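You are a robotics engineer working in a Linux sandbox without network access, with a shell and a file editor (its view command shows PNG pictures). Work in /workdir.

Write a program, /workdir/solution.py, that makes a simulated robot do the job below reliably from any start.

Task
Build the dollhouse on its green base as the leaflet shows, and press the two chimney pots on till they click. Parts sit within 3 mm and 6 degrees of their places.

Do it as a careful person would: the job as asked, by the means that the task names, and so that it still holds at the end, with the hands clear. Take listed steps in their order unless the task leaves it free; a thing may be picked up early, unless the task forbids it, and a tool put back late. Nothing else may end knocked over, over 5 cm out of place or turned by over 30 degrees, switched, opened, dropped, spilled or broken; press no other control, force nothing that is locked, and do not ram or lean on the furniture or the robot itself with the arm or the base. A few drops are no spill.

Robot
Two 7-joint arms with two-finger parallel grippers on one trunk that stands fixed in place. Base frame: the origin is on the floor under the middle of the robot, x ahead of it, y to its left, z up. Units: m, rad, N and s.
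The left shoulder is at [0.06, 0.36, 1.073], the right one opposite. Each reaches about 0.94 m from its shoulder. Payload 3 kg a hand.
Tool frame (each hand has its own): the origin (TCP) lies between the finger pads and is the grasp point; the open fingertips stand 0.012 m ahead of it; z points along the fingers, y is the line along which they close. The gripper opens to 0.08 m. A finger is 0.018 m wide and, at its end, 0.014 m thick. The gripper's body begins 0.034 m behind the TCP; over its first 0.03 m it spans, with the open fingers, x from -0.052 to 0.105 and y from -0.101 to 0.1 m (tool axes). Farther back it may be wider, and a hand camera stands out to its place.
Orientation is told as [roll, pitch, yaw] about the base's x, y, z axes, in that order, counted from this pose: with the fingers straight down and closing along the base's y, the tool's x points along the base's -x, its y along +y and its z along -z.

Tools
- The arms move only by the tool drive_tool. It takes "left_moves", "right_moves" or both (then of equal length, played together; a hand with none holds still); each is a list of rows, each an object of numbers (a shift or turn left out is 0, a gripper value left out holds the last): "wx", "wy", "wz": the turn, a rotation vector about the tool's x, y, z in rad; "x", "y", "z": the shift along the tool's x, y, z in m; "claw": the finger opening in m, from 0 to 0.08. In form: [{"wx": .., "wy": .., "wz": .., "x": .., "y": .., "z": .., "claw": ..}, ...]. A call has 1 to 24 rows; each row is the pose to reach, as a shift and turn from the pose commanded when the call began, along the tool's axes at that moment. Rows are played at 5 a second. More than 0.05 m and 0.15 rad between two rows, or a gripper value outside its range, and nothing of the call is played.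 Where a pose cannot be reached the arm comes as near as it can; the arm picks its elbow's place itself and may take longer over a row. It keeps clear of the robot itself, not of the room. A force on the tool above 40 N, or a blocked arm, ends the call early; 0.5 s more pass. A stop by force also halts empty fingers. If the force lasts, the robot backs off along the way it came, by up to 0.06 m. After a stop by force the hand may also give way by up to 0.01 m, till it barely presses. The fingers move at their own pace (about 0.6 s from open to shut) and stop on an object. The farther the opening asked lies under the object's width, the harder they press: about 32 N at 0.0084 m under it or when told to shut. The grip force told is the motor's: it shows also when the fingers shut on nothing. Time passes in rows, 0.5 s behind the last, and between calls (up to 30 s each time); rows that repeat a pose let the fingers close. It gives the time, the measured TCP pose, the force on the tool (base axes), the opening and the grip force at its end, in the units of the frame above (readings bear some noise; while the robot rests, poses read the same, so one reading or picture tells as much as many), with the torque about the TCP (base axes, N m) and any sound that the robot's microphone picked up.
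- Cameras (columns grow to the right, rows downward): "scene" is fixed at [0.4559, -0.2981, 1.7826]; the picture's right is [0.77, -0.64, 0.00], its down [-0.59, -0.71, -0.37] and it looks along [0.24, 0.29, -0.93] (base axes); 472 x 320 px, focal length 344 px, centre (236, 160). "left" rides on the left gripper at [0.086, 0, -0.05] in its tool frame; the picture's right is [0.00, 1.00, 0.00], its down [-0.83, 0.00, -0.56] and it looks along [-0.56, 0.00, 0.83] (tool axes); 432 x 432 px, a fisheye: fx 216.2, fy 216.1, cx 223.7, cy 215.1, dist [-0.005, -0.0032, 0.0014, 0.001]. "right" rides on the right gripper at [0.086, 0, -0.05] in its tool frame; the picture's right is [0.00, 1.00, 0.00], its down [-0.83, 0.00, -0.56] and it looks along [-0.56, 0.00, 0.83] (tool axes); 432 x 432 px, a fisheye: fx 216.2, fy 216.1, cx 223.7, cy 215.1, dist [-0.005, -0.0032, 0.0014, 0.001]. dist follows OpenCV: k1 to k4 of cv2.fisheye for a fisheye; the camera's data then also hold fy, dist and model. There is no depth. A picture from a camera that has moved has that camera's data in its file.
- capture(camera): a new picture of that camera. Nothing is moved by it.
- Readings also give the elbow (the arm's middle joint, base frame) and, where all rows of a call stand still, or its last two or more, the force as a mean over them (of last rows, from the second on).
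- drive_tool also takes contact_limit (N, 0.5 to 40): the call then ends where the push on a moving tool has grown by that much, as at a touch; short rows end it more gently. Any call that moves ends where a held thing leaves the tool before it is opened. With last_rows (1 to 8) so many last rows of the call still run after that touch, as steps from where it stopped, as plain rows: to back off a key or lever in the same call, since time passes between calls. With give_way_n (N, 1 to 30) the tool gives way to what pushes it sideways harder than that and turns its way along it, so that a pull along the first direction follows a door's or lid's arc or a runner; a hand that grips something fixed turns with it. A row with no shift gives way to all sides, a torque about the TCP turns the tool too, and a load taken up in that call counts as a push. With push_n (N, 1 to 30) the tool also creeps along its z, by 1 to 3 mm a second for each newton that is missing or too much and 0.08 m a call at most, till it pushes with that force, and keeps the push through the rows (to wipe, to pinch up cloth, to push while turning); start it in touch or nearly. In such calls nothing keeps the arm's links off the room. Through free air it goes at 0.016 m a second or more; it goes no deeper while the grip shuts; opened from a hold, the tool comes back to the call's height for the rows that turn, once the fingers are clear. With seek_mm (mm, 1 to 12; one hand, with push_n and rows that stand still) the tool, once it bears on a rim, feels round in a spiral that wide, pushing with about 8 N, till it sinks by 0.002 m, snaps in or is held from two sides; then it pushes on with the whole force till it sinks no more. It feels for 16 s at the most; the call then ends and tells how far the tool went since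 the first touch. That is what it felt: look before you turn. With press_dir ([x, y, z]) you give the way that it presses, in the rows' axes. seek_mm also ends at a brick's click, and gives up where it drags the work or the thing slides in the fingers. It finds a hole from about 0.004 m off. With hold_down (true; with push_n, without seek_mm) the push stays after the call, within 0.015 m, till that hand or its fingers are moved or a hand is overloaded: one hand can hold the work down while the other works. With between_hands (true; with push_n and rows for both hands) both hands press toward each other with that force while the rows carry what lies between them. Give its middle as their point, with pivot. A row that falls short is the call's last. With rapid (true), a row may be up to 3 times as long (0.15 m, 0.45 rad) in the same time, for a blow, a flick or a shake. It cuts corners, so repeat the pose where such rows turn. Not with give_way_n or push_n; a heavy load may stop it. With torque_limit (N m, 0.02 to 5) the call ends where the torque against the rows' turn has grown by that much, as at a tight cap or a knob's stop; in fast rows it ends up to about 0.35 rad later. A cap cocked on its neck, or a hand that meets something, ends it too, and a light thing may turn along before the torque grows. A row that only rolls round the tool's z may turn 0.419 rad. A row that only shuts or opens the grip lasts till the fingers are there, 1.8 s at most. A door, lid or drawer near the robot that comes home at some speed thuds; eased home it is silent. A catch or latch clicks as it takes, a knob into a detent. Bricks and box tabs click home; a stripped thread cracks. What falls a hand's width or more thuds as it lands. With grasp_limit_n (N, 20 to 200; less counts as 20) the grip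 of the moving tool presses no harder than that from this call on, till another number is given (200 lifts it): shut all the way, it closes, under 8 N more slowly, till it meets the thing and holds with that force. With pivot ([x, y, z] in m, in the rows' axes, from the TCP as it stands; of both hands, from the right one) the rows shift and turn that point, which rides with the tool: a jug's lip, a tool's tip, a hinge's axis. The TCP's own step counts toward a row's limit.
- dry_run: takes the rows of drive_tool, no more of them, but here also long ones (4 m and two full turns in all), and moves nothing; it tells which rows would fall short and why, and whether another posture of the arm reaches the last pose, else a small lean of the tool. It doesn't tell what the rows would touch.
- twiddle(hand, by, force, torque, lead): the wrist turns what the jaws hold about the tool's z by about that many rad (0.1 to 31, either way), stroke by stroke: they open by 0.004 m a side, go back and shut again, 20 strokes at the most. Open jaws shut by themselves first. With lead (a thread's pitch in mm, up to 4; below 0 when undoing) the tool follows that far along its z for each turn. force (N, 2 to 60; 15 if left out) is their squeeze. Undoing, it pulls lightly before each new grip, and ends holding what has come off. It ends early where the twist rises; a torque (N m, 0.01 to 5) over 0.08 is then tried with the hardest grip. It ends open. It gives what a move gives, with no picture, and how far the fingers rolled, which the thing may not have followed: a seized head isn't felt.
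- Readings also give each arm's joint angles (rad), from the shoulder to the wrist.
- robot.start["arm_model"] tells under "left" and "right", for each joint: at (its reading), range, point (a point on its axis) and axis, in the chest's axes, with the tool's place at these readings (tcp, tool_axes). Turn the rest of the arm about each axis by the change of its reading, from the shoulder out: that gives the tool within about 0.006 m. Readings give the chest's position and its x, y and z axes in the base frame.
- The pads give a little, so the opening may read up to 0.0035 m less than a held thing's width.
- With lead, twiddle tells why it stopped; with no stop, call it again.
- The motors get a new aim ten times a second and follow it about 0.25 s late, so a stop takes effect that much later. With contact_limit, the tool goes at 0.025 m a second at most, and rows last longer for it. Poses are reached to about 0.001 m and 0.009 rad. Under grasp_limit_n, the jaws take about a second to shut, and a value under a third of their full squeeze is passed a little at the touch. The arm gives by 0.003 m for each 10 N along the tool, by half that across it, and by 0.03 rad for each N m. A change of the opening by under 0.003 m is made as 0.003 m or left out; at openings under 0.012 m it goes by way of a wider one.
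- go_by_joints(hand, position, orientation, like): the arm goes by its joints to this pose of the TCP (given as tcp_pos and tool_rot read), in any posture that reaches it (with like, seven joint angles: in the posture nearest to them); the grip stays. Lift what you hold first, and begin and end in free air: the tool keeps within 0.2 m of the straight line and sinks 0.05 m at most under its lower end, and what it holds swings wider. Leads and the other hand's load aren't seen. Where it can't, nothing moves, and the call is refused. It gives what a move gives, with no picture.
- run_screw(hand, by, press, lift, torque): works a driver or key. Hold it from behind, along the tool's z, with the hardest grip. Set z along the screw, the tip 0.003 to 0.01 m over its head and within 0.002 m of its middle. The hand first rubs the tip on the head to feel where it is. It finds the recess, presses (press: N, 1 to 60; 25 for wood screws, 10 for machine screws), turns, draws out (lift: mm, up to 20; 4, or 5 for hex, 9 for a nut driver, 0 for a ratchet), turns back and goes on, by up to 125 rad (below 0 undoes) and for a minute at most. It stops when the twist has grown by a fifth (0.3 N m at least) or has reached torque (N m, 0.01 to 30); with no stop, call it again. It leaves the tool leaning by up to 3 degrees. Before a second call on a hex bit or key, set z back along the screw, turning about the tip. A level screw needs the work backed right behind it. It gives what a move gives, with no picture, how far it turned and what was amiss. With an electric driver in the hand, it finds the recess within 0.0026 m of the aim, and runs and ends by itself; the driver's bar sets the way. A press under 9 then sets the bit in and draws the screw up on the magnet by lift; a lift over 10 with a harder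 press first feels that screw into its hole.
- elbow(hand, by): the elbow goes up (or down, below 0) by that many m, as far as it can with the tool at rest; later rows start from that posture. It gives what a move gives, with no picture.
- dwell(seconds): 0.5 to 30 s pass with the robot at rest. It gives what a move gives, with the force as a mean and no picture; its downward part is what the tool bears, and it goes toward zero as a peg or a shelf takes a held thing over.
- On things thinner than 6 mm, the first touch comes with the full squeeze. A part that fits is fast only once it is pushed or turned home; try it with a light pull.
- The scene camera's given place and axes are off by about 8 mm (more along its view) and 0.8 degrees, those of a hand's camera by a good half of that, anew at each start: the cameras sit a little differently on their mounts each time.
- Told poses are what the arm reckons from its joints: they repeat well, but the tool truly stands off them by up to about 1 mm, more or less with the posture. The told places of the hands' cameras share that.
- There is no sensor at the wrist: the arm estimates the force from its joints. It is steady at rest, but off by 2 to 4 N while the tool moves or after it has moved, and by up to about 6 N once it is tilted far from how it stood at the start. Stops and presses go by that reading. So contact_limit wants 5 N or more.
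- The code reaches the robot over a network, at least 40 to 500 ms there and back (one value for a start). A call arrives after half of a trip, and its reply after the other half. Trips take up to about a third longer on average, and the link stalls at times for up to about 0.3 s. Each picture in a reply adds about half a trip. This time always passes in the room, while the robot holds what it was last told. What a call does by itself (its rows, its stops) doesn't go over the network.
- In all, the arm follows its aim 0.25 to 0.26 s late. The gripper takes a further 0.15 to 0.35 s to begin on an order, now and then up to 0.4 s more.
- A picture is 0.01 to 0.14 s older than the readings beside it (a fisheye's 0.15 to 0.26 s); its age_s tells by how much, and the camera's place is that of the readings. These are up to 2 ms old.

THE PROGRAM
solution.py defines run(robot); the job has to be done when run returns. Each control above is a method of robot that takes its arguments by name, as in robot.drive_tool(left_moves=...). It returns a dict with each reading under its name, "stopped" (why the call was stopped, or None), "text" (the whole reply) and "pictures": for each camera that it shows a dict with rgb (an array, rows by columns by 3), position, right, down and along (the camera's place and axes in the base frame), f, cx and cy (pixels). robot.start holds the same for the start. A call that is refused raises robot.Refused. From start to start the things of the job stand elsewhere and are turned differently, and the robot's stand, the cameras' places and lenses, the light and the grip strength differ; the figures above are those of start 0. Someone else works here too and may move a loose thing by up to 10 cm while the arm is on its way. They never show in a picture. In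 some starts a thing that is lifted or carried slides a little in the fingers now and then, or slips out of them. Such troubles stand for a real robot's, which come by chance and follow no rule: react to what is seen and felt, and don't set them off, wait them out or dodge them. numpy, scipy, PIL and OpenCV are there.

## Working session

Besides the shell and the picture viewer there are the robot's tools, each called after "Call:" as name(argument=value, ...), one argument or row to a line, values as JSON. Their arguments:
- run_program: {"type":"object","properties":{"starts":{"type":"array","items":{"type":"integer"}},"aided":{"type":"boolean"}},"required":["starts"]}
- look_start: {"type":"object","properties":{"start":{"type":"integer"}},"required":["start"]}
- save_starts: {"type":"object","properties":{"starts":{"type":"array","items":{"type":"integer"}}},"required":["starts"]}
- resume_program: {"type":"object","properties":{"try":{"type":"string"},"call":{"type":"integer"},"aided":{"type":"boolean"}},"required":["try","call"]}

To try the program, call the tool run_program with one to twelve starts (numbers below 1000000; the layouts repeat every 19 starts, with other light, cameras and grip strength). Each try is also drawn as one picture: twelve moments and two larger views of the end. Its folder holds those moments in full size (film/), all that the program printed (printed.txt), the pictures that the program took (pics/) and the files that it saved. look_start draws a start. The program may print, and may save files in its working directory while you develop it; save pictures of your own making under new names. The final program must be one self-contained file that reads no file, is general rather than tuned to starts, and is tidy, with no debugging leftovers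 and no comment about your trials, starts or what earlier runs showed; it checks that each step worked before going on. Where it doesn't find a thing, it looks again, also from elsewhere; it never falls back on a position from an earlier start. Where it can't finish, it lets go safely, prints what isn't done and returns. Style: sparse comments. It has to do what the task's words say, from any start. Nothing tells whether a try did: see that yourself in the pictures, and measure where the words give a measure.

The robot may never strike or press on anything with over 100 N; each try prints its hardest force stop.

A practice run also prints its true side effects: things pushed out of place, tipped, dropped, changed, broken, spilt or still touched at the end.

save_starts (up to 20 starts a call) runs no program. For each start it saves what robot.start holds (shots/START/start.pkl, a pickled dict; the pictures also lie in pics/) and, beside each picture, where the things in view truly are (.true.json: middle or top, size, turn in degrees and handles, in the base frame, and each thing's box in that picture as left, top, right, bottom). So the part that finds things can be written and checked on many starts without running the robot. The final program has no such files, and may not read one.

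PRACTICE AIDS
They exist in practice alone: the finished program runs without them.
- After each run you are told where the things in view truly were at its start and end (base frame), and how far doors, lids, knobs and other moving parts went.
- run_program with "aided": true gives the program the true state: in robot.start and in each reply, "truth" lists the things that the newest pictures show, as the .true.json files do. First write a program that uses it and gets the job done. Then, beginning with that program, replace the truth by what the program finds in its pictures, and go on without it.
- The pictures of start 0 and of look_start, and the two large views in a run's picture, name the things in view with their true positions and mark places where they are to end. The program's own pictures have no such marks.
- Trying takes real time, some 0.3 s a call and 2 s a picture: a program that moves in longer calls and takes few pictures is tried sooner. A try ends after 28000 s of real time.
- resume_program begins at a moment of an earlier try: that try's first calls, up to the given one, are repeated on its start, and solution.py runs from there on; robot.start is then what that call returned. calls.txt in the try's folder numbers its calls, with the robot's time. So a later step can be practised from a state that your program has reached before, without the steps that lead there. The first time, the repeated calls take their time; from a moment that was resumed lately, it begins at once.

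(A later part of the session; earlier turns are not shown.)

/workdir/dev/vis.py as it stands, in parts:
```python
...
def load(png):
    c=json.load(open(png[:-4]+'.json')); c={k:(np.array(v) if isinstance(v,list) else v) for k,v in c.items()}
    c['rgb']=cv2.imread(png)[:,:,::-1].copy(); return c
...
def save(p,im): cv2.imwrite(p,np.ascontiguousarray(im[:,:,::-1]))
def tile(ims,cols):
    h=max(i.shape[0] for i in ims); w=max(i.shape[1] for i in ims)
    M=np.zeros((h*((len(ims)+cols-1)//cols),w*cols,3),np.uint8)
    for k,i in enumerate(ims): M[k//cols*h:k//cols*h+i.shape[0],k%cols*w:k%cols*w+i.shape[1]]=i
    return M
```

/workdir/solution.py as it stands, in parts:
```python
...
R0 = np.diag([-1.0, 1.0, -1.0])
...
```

View /workdir/v/a.png

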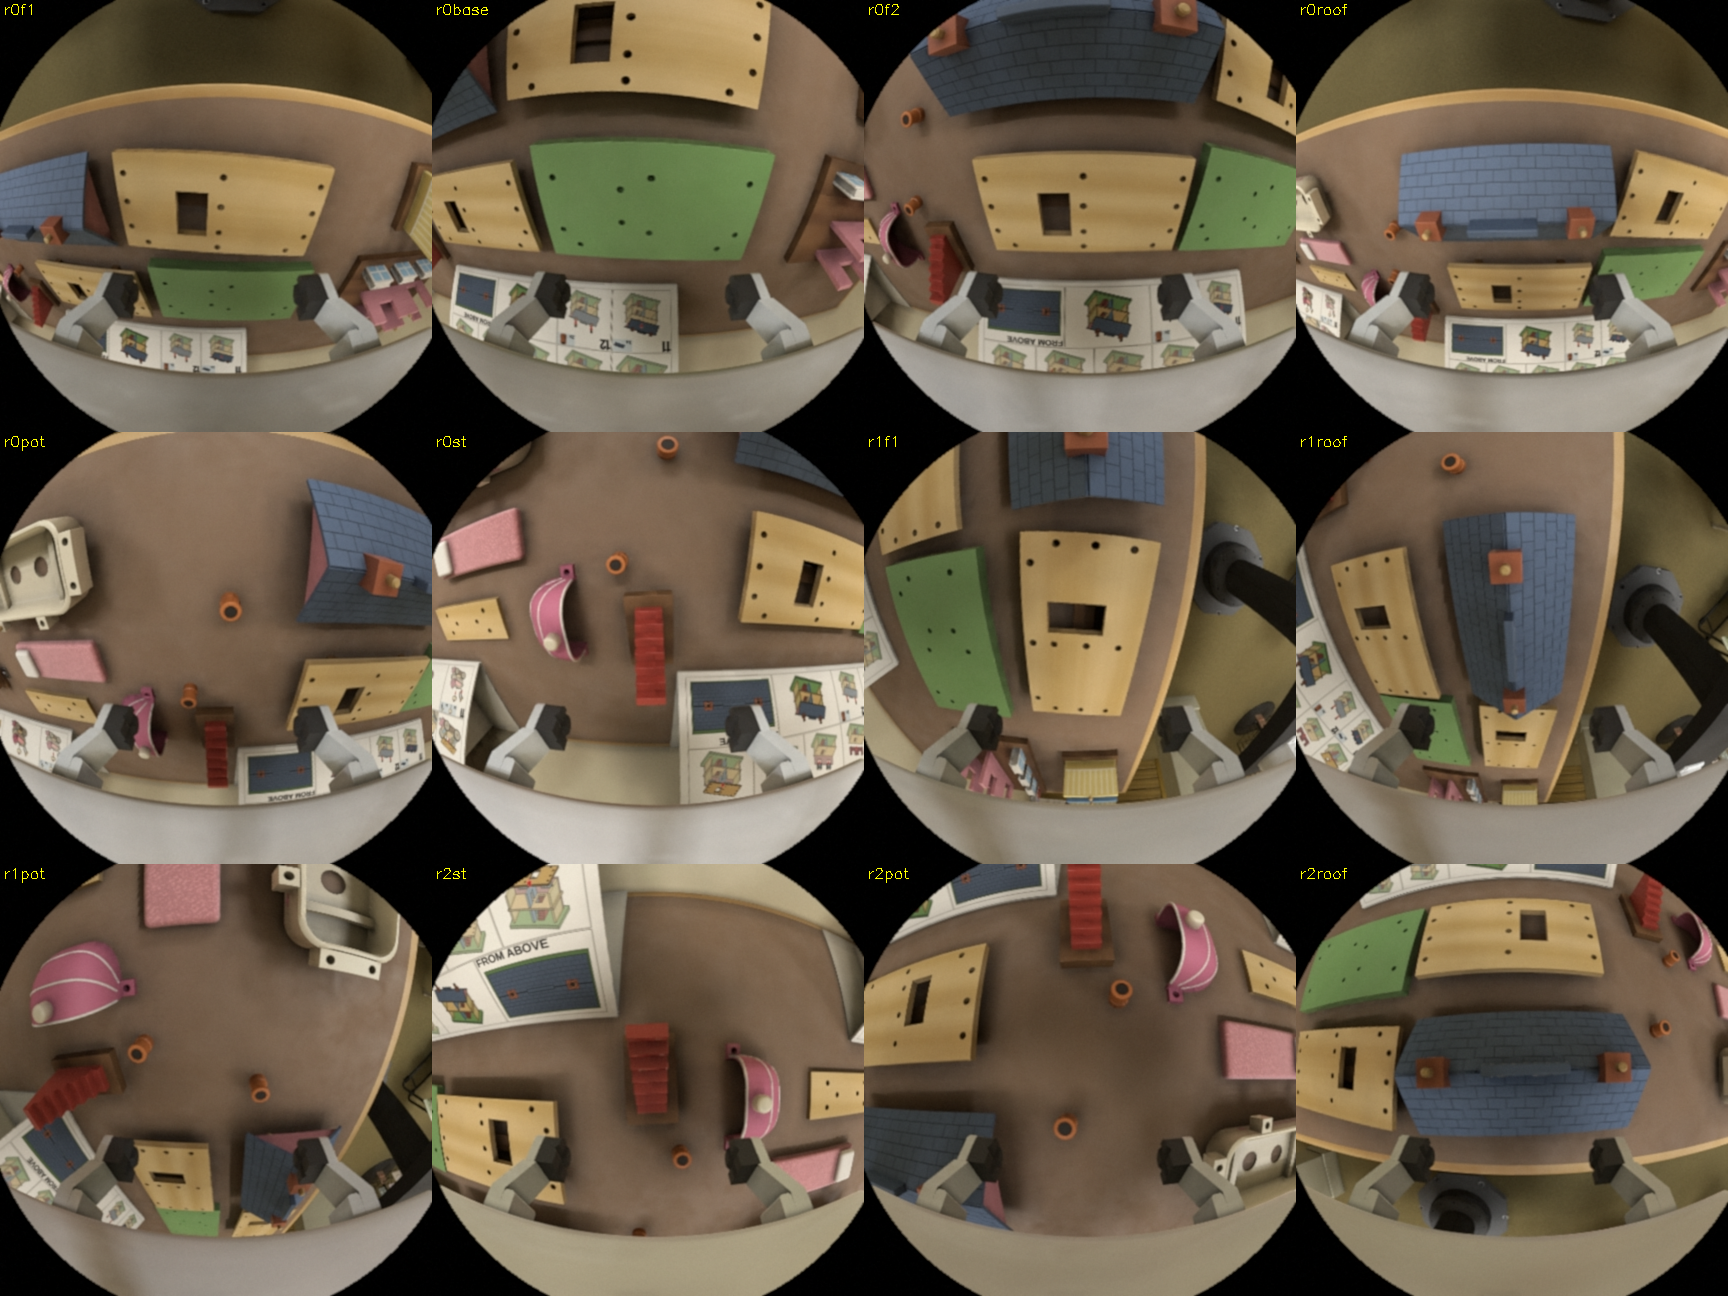

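View /workdir/v/b.png

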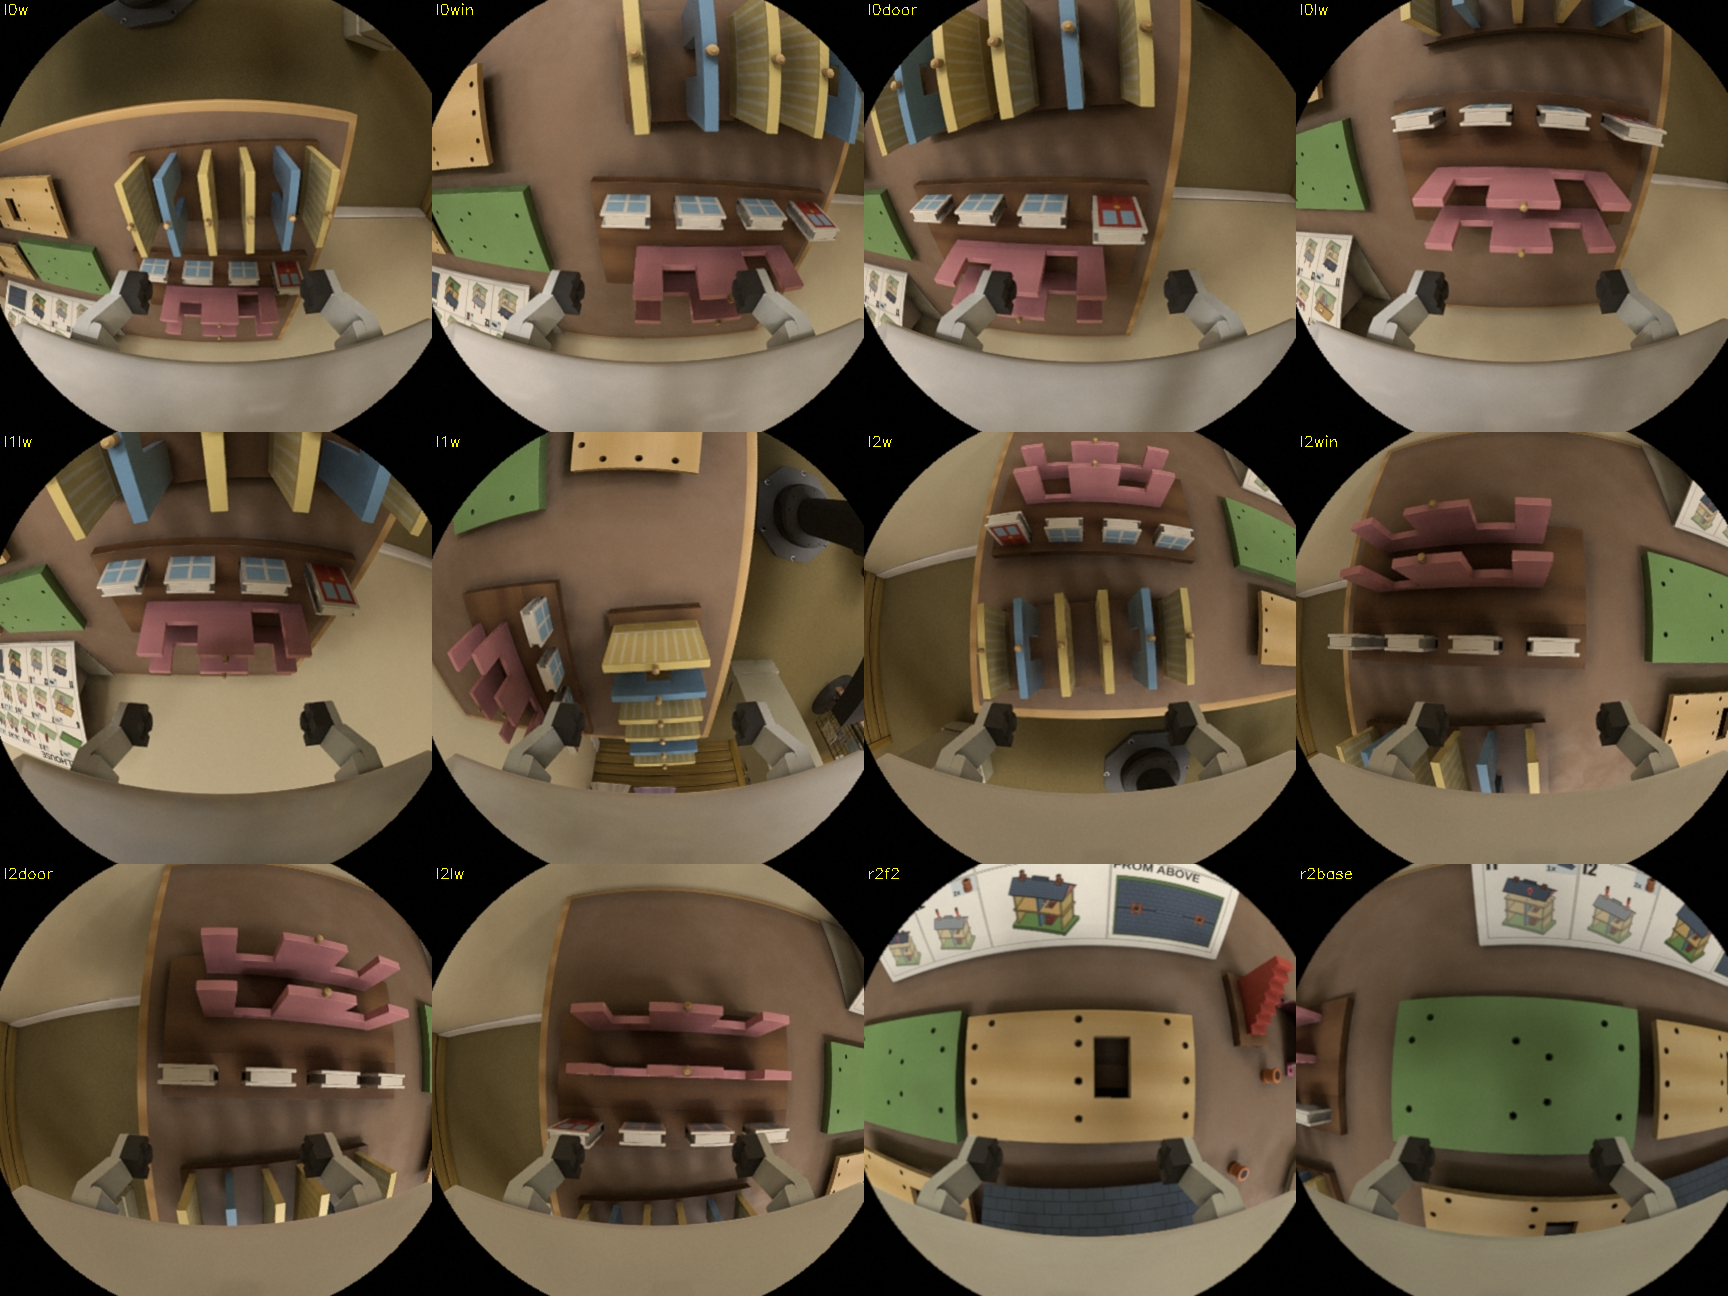

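```bash
cd /workdir; python - <<'E'
import pickle,numpy as np
d=pickle.load(open('runs/006_start0/r0base.pkl','rb'))
print({k:v for k,v in d['pic'].items() if k!='rgb'}); print(d['p'],d['R'])
s=pickle.load(open('shots/0/start.pkl','rb')); print(s['arm_model']['right'])
E
cat > dev/t_arm.py <<'E'
import numpy as np, cv2, pickle
from scipy.spatial.transform import Rotation
DOWN = np.diag([-1.0, 1.0, -1.0])
def rot(v): return Rotation.from_rotvec(v).as_matrix()
def rotvec(R): return Rotation.from_matrix(R).as_rotvec()
def frame(p=(0,0,0), R=np.eye(3)):
    T=np.eye(4); T[:3,:3]=R; T[:3,3]=p; return T
def hand_axes(heading, lean=(0,0)):
    return rot([lean[1], -lean[0], 0]) @ rot([0,0,heading]) @ DOWN
CAM=np.array([0.086,0,-0.05])
class Arm:
    def __init__(s, robot, side):
        s.robot, s.side = robot, side
        s.sign = 1 if side=='left' else -1
        s.read(robot.start)
    def read(s, r):
        s.last=r
        s.T=frame(r[s.side+'_tcp_pos'], Rotation.from_euler('xyz', r[s.side+'_tool_rot']).as_matrix()@DOWN)
        s.F=np.array(r[s.side+'_contact_force']); s.w=r[s.side+'_width']; s.q=np.array(r[s.side+'_joint angles'])
    def split(s,T):
        z=T[:3,2]; lean=z[:2]*np.arccos(np.clip(-z[2],-1,1))/max(np.hypot(*z[:2]),1e-9)
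        H=rot([lean[1],-lean[0],0]).T@T[:3,:3]@DOWN
        mid=-s.sign*1.4
        h=(np.arctan2(H[1,0],H[0,0])-mid+np.pi)%(2*np.pi)-np.pi+mid
        return np.r_[T[:3,3],h,lean]
    def move(s,*goals,claw=None,step=0.045,turn=0.14,hold=1,**kw):
        path=[]; a=s.split(s.T)
        for G in goals:
            b=s.split(G); d=b-a
            n=int(max(1,np.ceil(np.linalg.norm(d[:3])/step),np.ceil((np.linalg.norm(d[3:])*1.05)/turn)))
            path+=[frame(c[:3],hand_axes(c[3],c[4:])) for c in np.linspace(a,b,n+1)[1:]]; a=b
        path+=[path[-1]]*hold
        base=s.T
        while path:
            part,path=path[:24],path[24:]
            rows=[]
            for G in part:
                D=np.linalg.inv(base)@G
                row=dict(zip(('x','y','z','wx','wy','wz'),map(float,np.r_[D[:3,3],rotvec(D[:3,:3])])))
                if claw is not None: row['claw']=float(claw)
                rows.append(row)
            r=s.robot.drive_tool(**{s.side+'_moves':rows},**kw); s.read(r); base=part[-1]
            if r['stopped']: print('STOP',r['stopped']); return False
        return True
    def err(s,G):
        return np.round((s.T[:3,3]-G[:3,3])*1e3,1),np.round(rotvec(s.T[:3,:3]@G[:3,:3].T)*1e3)
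    def snap(s,name):
        r=s.robot.capture(camera=s.side); pic=r['pictures'][s.side]
        pickle.dump(dict(pic=pic,T=s.T,side=s.side,truth=r.get('truth'),w=s.w),open(name+'.pkl','wb')); s.truth=r.get('truth')
        return pic
    def look(s,cam,heading,lean,name):
        R=hand_axes(heading,lean); G=frame(np.array(cam)-R@CAM,R); s.move(G,claw=0.08); s.snap(name)
        e=s.err(G)
        if np.abs(e[0]).max()>4: print(name,'err',e,s.last['text'][:150])
E
cat dev/t_arm.py > solution.py; cat >> solution.py <<'E'
def run(robot):
    L,R=Arm(robot,'left'),Arm(robot,'right'); pi=np.pi
    L.look((0.58,0.32,1.03),0,(0,0),'L0')
    L.look((0.58,0.08,1.03),-0.3,(0,0),'L1')
    L.look((0.70,0.18,1.03),-pi/2,(0,0),'L2')
    L.look((0.74,0.03,1.03),-pi-0.3,(0.35,-0.1),'L3')
    L.look((0.80,0.22,1.03),-pi,(0.4,0),'L4')
    L.look((0.78,0.40,1.03),-pi,(0.4,0),'L5')
    L.look((0.66,0.30,1.03),-pi,(0.3,0),'L6')
    L.move(frame((0.5,0.4,1.0),hand_axes(-pi)))
    R.look((0.62,-0.42,1.0),0,(0,0),'R0')
    R.look((0.60,-0.25,1.03),0,(0,0),'R1')
    R.look((0.58,-0.05,1.03),0.3,(0,0),'R2')
    R.look((0.70,-0.18,1.03),pi/2,(0,0),'R3')
    R.look((0.82,-0.42,1.0),pi,(0.4,0),'R4')
    R.look((0.78,-0.24,1.03),pi,(0.4,0),'R5')
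    R.look((0.74,-0.03,1.03),pi+0.3,(0.35,0.1),'R6')
    def base():
        b=[t for t in R.truth if t['name']=='house base'][0]; print('base',b['centre'],b['yaw']); return np.array(b['centre']),np.radians(b['yaw'])
    for z in (0.86,0.79):
        c,y=base(); V=np.array([-np.sin(y),np.cos(y),0]); p=c-0.035*V
        az=np.arctan2(p[1]+0.36,p[0]-0.06); Rm=hand_axes(pi+az,0.5*np.array([np.cos(az),np.sin(az)]))
        R.move(frame((p[0],p[1],z),Rm)); R.snap('near%d'%(z*100))
    c,y=base(); V=np.array([-np.sin(y),np.cos(y),0]); p=c-0.035*V
    R.move(frame((p[0],p[1],0.762),Rm))
    F0=R.F
    R.move(frame((p[0],p[1],0.745),Rm),step=0.002,contact_limit=6); print('touch',R.T[:3,3],R.F-F0)
    G=R.T.copy(); R.snap('touch'); base()
    G2=G.copy(); G2[0,3]-=0.025; G2[1,3]+=0.01; G2[:3,:3]=rot([0,0,-0.08])@G[:3,:3]
    R.move(G2,step=0.005,turn=0.02); print('drag',R.err(G2),R.F-F0); R.snap('drag'); base()
    G=R.T.copy(); G[2,3]+=0.05; R.move(G); print(R.err(G))
    for d in (0.0003,0.0003,0.0003,-0.0003,-0.0003,0.001,-0.001):
        a=R.T.copy(); G=a.copy(); G[:2,3]+=d; R.move(G,hold=0); print(d,R.err(a))
E
```

```text
{'position': array([ 0.7088, -0.0362,  0.9047]), 'right': array([-2.e-04,  1.e+00,  9.e-04]), 'down': array([ 8.276e-01, -4.000e-04,  5.613e-01]), 'along': array([ 0.5613,  0.0009, -0.8276]), 'f': 216.2, 'cx': 223.7, 'cy': 215.1, 'fy': 216.1, 'dist': array([-0.005 , -0.0032,  0.0014,  0.001 ]), 'model': 'fisheye', 'age_s': 0.191}
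[ 0.7947 -0.0363  0.854 ] [[-0.999998  0.       -0.002   ]
 [ 0.        1.        0.      ]
 [ 0.002     0.       -0.999998]]
{'at': [0.27506, -0.17034, 0.09809, 2.3431, 0.02042, 0.96866, 0.35989], 'range': [[-2.86234, 2.86234], [-1.72788, 1.72788], [-2.86234, 2.86234], [0.10472, 3.03687], [-2.86234, 2.86234], [-0.57596, 3.12414], [-3.64774, 2.07694]], 'point': [[0.06, -0.36, 0.0], [0.06, -0.36, 0.0], [0.0085, -0.3746, 0.3114], [0.0841, -0.3448, 0.3253], [0.4233, -0.2152, 0.1756], [0.4233, -0.2152, 0.1756], [0.5056, -0.1842, 0.0686]], 'axis': [[0.0, 0.0, 1.0], [-0.2717, 0.9624, 0.0], [-0.1631, -0.0461, 0.9855], [-0.3633, 0.9315, -0.0166], [0.7709, 0.2905, -0.5669], [-0.3526, 0.9358, 0.0001], [-0.0006, -0.0001, -1.0]], 'slides': [False, False, False, False, False, False, False], 'tcp': [0.5055, -0.1842, -0.0314], 'tool_axes': [[-1.0, -0.0004, 0.0006], [-0.0004, 1.0, -0.0001], [-0.0006, -0.0001, -1.0]]}
```

Call:
run_program(
  starts=[0,4,27],
  aided=true,
)

```text
start 0: the program ran to its end; ended at 49 s after 46 calls; force stops 0; side effects: none; picture: runs/011_start0/film.png
truly, at the start (base frame, m): house base middle [0.821, -0.037, 0.729], turned -92.0 degrees; staircase middle [0.894, -0.455, 0.764], turned -87.0 degrees; door wall middle [0.845, 0.292, 0.769], turned -92.0 degrees; toy door middle [0.786, 0.396, 0.756], turned -92.0 degrees; toy window middle [0.784, 0.328, 0.746], turned -92.0 degrees; side wall middle [0.638, 0.399, 0.769], turned 4.0 degrees; inner wall middle [0.64, 0.361, 0.769], turned 4.0 degrees; side wall middle [0.643, 0.323, 0.769], turned 4.0 degrees; house floor middle [0.66, -0.05, 0.742], turned -95.0 degrees; window wall middle [0.895, 0.291, 0.769], turned -92.0 degrees; toy window middle [0.781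, 0.261, 0.746], turned -92.0 degrees; toy window middle [0.779, 0.193, 0.746], turned -92.0 degrees; side wall middle [0.645, 0.285, 0.769], turned 4.0 degrees; inner wall middle [0.648, 0.247, 0.769], turned 4.0 degrees; side wall middle [0.65, 0.209, 0.769], turned 4.0 degrees; house floor middle [0.817, -0.265, 0.742], turned -90.0 degrees
truly, at the end (base frame, m): house base middle [0.821, -0.037, 0.729], turned -92.0 degrees; staircase middle [0.894, -0.455, 0.764], turned -87.0 degrees; door wall middle [0.845, 0.292, 0.769], turned -92.0 degrees; toy door middle [0.786, 0.396, 0.756], turned -92.0 degrees; toy window middle [0.784, 0.328, 0.746], turned -92.0 degrees; side wall middle [0.638, 0.399, 0.769], turned 4.0 degrees; inner wall middle [0.64, 0.361, 0.769], turned 4.0 degrees; side wall middle [0.643, 0.323, 0.769], turned 4.0 degrees; house floor middle [0.66, -0.05, 0.742], turned -95.0 degrees; window wall middle [0.895, 0.291, 0.769], turned -92.0 degrees; toy window middle [0.781, 0.261, 0.746], turned -92.0 degrees; toy window middle [0.779, 0.193, 0.746], turned -92.0 degrees; side wall middle [0.645, 0.285, 0.769], turned 4.0 degrees; inner wall middle [0.648, 0.247, 0.769], turned 4.0 degrees; side wall middle [0.65, 0.209, 0.769], turned 4.0 degrees; house floor middle [0.817, -0.265, 0.742], turned -90.0 degrees
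base [0.821, -0.037, 0.729] -92.0
base [0.821, -0.037, 0.729] -92.0
base [0.821, -0.037, 0.729] -92.0
STOP stopped in row 9 (right hand): the force on the tool changed by as much as was asked; the commanded pose now lies on the row's line, as far along as the tool got
touch [ 0.7866 -0.035   0.7521] [0.2 0.1 0.1]
base [0.821, -0.037, 0.729] -92.0
drag (array([-0.4, -0.9, -0.1]), array([-5., -4.,  6.])) [ 0.7  0.6 -0.2]
base [0.821, -0.037, 0.729] -92.0
(array([ 0.2,  0.7, -0.3]), array([-0.,  0.,  2.]))
0.0003 (array([ 0.1,  0. , -0.1]), array([ 0., -0., -2.]))
0.0003 (array([ 0. , -0.1,  0. ]), array([0., 0., 0.]))
0.0003 (array([ 0.8,  1.2, -0.1]), array([0., 0., 0.]))
-0.0003 (array([ 0.1, -0.1,  0.1]), array([0., 0., 0.]))
-0.0003 (array([-0.8, -1. ,  0.1]), array([0., 0., 0.]))
0.001 (array([ 0.6,  1. , -0.2]), array([0., 0., 0.]))
-0.001 (array([-0.7, -0.8,  0.3]), array([ 1., -2.,  2.]))

start 4: the program ran to its end; ended at 48 s after 46 calls; force stops 0; side effects: none; picture: runs/011_start4/film.png
truly, at the start (base frame, m): house base middle [0.84, -0.014, 0.729], turned -93.0 degrees; staircase middle [0.946, -0.457, 0.764], turned -126.0 degrees; door wall middle [0.845, 0.294, 0.769], turned -72.0 degrees; toy door middle [0.755, 0.372, 0.756], turned -72.0 degrees; toy window middle [0.775, 0.307, 0.746], turned -72.0 degrees; side wall middle [0.642, 0.393, 0.769], turned -3.0 degrees; inner wall middle [0.64, 0.355, 0.769], turned -3.0 degrees; side wall middle [0.638, 0.317, 0.769], turned -3.0 degrees; house floor middle [0.646, 0.021, 0.742], turned -94.0 degrees; window wall middle [0.893, 0.309, 0.769], turned -72.0 degrees; toy window middle [0.796, 0.243, 0.746], turned -72.0 degrees; toy window middle [0.816, 0.178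, 0.746], turned -72.0 degrees; side wall middle [0.636, 0.28, 0.769], turned -3.0 degrees; inner wall middle [0.635, 0.242, 0.769], turned -3.0 degrees; side wall middle [0.633, 0.204, 0.769], turned -3.0 degrees; house floor middle [0.833, -0.258, 0.742], turned -92.0 degrees
truly, at the end (base frame, m): house base middle [0.839, -0.014, 0.729], turned -93.0 degrees; staircase middle [0.946, -0.457, 0.764], turned -126.0 degrees; door wall middle [0.845, 0.294, 0.769], turned -72.0 degrees; toy door middle [0.755, 0.372, 0.756], turned -72.0 degrees; toy window middle [0.775, 0.307, 0.746], turned -72.0 degrees; side wall middle [0.642, 0.393, 0.769], turned -3.0 degrees; inner wall middle [0.64, 0.355, 0.769], turned -3.0 degrees; side wall middle [0.638, 0.317, 0.769], turned -3.0 degrees; house floor middle [0.646, 0.021, 0.742], turned -94.0 degrees; window wall middle [0.893, 0.309, 0.769], turned -72.0 degrees; toy window middle [0.796, 0.243, 0.746], turned -72.0 degrees; toy window middle [0.816, 0.178, 0.746], turned -72.0 degrees; side wall middle [0.636, 0.28, 0.769], turned -3.0 degrees; inner wall middle [0.635, 0.242, 0.769], turned -3.0 degrees; side wall middle [0.633, 0.204, 0.769], turned -3.0 degrees; house floor middle [0.833, -0.258, 0.742], turned -92.0 degrees
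base [0.84, -0.014, 0.729] -93.0
base [0.84, -0.014, 0.729] -93.0
base [0.84, -0.014, 0.729] -93.0
STOP stopped in row 8 (right hand): the force on the tool changed by as much as was asked; the commanded pose now lies on the row's line, as far along as the tool got
touch [ 0.8058 -0.0125  0.753 ] [-1.5  1.2  2. ]
base [0.84, -0.014, 0.729] -93.0
drag (array([-0.5,  0. ,  0.3]), array([ 2., -6.,  5.])) [1.5 0.7 1.3]
base [0.839, -0.014, 0.729] -93.0
(array([ 0. , -0.2,  0.2]), array([0., 0., 0.]))
0.0003 (array([ 0.4,  1. , -0.6]), array([-1.,  2.,  0.]))
0.0003 (array([0.1, 0. , 0.2]), array([0., 0., 0.]))
0.0003 (array([ 1.1,  0.3, -2. ]), array([-0.,  1., -0.]))
-0.0003 (array([-0.2, -0.3,  2. ]), array([ 0., -1.,  0.]))
-0.0003 (array([-0.6, -0.4, -0.2]), array([ 1., -2., -0.]))
0.001 (array([ 0.9,  0.9, -0.5]), array([-1.,  2.,  0.]))
-0.001 (array([-1.4, -0.4,  0.4]), array([ 1., -2., -0.]))

start 27: the program ran to its end; ended at 50 s after 46 calls; force stops 0; side effects: none; picture: runs/011_start27/film.png
truly, at the start (base frame, m): house base middle [0.812, -0.003, 0.729], turned -93.0 degrees; staircase middle [0.84, -0.41, 0.764], turned -99.0 degrees; door wall middle [0.839, 0.31, 0.769], turned -89.0 degrees; toy door middle [0.775, 0.412, 0.756], turned -89.0 degrees; toy window middle [0.776, 0.344, 0.746], turned -89.0 degrees; side wall middle [0.626, 0.346, 0.769], turned -1.0 degrees; inner wall middle [0.625, 0.308, 0.769], turned -1.0 degrees; side wall middle [0.625, 0.27, 0.769], turned -1.0 degrees; house floor middle [0.652, 0.003, 0.742], turned -81.0 degrees; window wall middle [0.889, 0.311, 0.769], turned -89.0 degrees; toy window middle [0.777, 0.276, 0.746], turned -89.0 degrees; toy window middle [0.778, 0.208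, 0.746], turned -89.0 degrees; side wall middle [0.624, 0.232, 0.769], turned -1.0 degrees; inner wall middle [0.624, 0.194, 0.769], turned -1.0 degrees; side wall middle [0.623, 0.156, 0.769], turned -1.0 degrees; house floor middle [0.83, -0.259, 0.742], turned -95.0 degrees
truly, at the end (base frame, m): house base middle [0.811, -0.003, 0.729], turned -93.0 degrees; staircase middle [0.84, -0.41, 0.764], turned -99.0 degrees; door wall middle [0.839, 0.31, 0.769], turned -89.0 degrees; toy door middle [0.775, 0.412, 0.756], turned -89.0 degrees; toy window middle [0.776, 0.344, 0.746], turned -89.0 degrees; side wall middle [0.626, 0.346, 0.769], turned -1.0 degrees; inner wall middle [0.625, 0.308, 0.769], turned -1.0 degrees; side wall middle [0.625, 0.27, 0.769], turned -1.0 degrees; house floor middle [0.652, 0.003, 0.742], turned -81.0 degrees; window wall middle [0.889, 0.311, 0.769], turned -89.0 degrees; toy window middle [0.777, 0.276, 0.746], turned -89.0 degrees; toy window middle [0.778, 0.208, 0.746], turned -89.0 degrees; side wall middle [0.624, 0.232, 0.769], turned -1.0 degrees; inner wall middle [0.624, 0.194, 0.769], turned -1.0 degrees; side wall middle [0.623, 0.156, 0.769], turned -1.0 degrees; house floor middle [0.83, -0.259, 0.742], turned -95.0 degrees
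base [0.812, -0.003, 0.729] -93.0
base [0.812, -0.003, 0.729] -93.0
base [0.812, -0.003, 0.729] -93.0
STOP stopped in row 8 (right hand): the force on the tool changed by as much as was asked; the commanded pose now lies on the row's line, as far along as the tool got
touch [ 0.7772 -0.0012  0.7533] [ 1.9 -1.6  0.3]
base [0.812, -0.003, 0.729] -93.0
drag (array([-0.4,  0.2,  0.1]), array([-2., -1.,  5.])) [ 2.8 -1.6 -0.5]
base [0.811, -0.003, 0.729] -93.0
(array([ 0.2, -0.2, -0.4]), array([2., 1., 1.]))
0.0003 (array([ 0.1,  0.7, -0.1]), array([-2., -1., -1.]))
0.0003 (array([ 0.1, -0.1,  0.1]), array([0., 0., 0.]))
0.0003 (array([1.1, 0.3, 0.2]), array([0., 0., 0.]))
-0.0003 (array([ 0. , -0.1,  0. ]), array([0., 0., 0.]))
-0.0003 (array([-1. ,  0. , -0.2]), array([0., 0., 0.]))
0.001 (array([1. , 0.1, 0. ]), array([0., 0., 0.]))
-0.001 (array([-1.2, -0.1, -0.1]), array([0., 0., 0.]))
```

```bash
cd /workdir; python - <<'E'
import sys; sys.path.insert(0,'dev')
from vis import *
ims=[]
for r,ns in (('011_start4','L0 L1 L2 L3 L4 L5 L6 R0 R1 R2 R3 R4 R5 R6 touch'),('011_start27','L2 L4 R2 R4 R5')):
    for n in ns.split():
        im=pickle.load(open(f'runs/{r}/{n}.pkl','rb'))['pic']['rgb'][:380].copy(); cv2.putText(im,n,(3,14),0,0.5,(255,255,0)); ims.append(im)
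save('v/a.png',cv2.resize(tile(ims,5),None,fx=0.85,fy=0.85,interpolation=cv2.INTER_AREA))
E
python - <<'E'
s=open('/workdir/solution.py').read()
i=s.index("    G=R.T.copy(); R.snap('touch'); base()")
s=s[:i]+'''    G=R.T.copy(); G[2,3]-=0.005; R.move(G); print('press',R.err(G),R.F-F0); R.snap('touch'); base()
    for k in range(2):
        G2=R.T.copy(); G2[0,3]-=0.012; G2[1,3]+=0.02; G2[:3,:3]=rot([0,0,-0.06])@G2[:3,:3]
        R.move(G2,step=0.005,turn=0.02); print('drag',R.err(G2),R.F-F0,R.T[:3,3]); R.snap('drag'); base()
    G=R.T.copy(); G[2,3]+=0.05; R.move(G); print(R.err(G)); R.snap('up'); base()
    print(R.last['text'])
'''
open('/workdir/solution.py','w').write(s)
E
```

```text
(no output)
```

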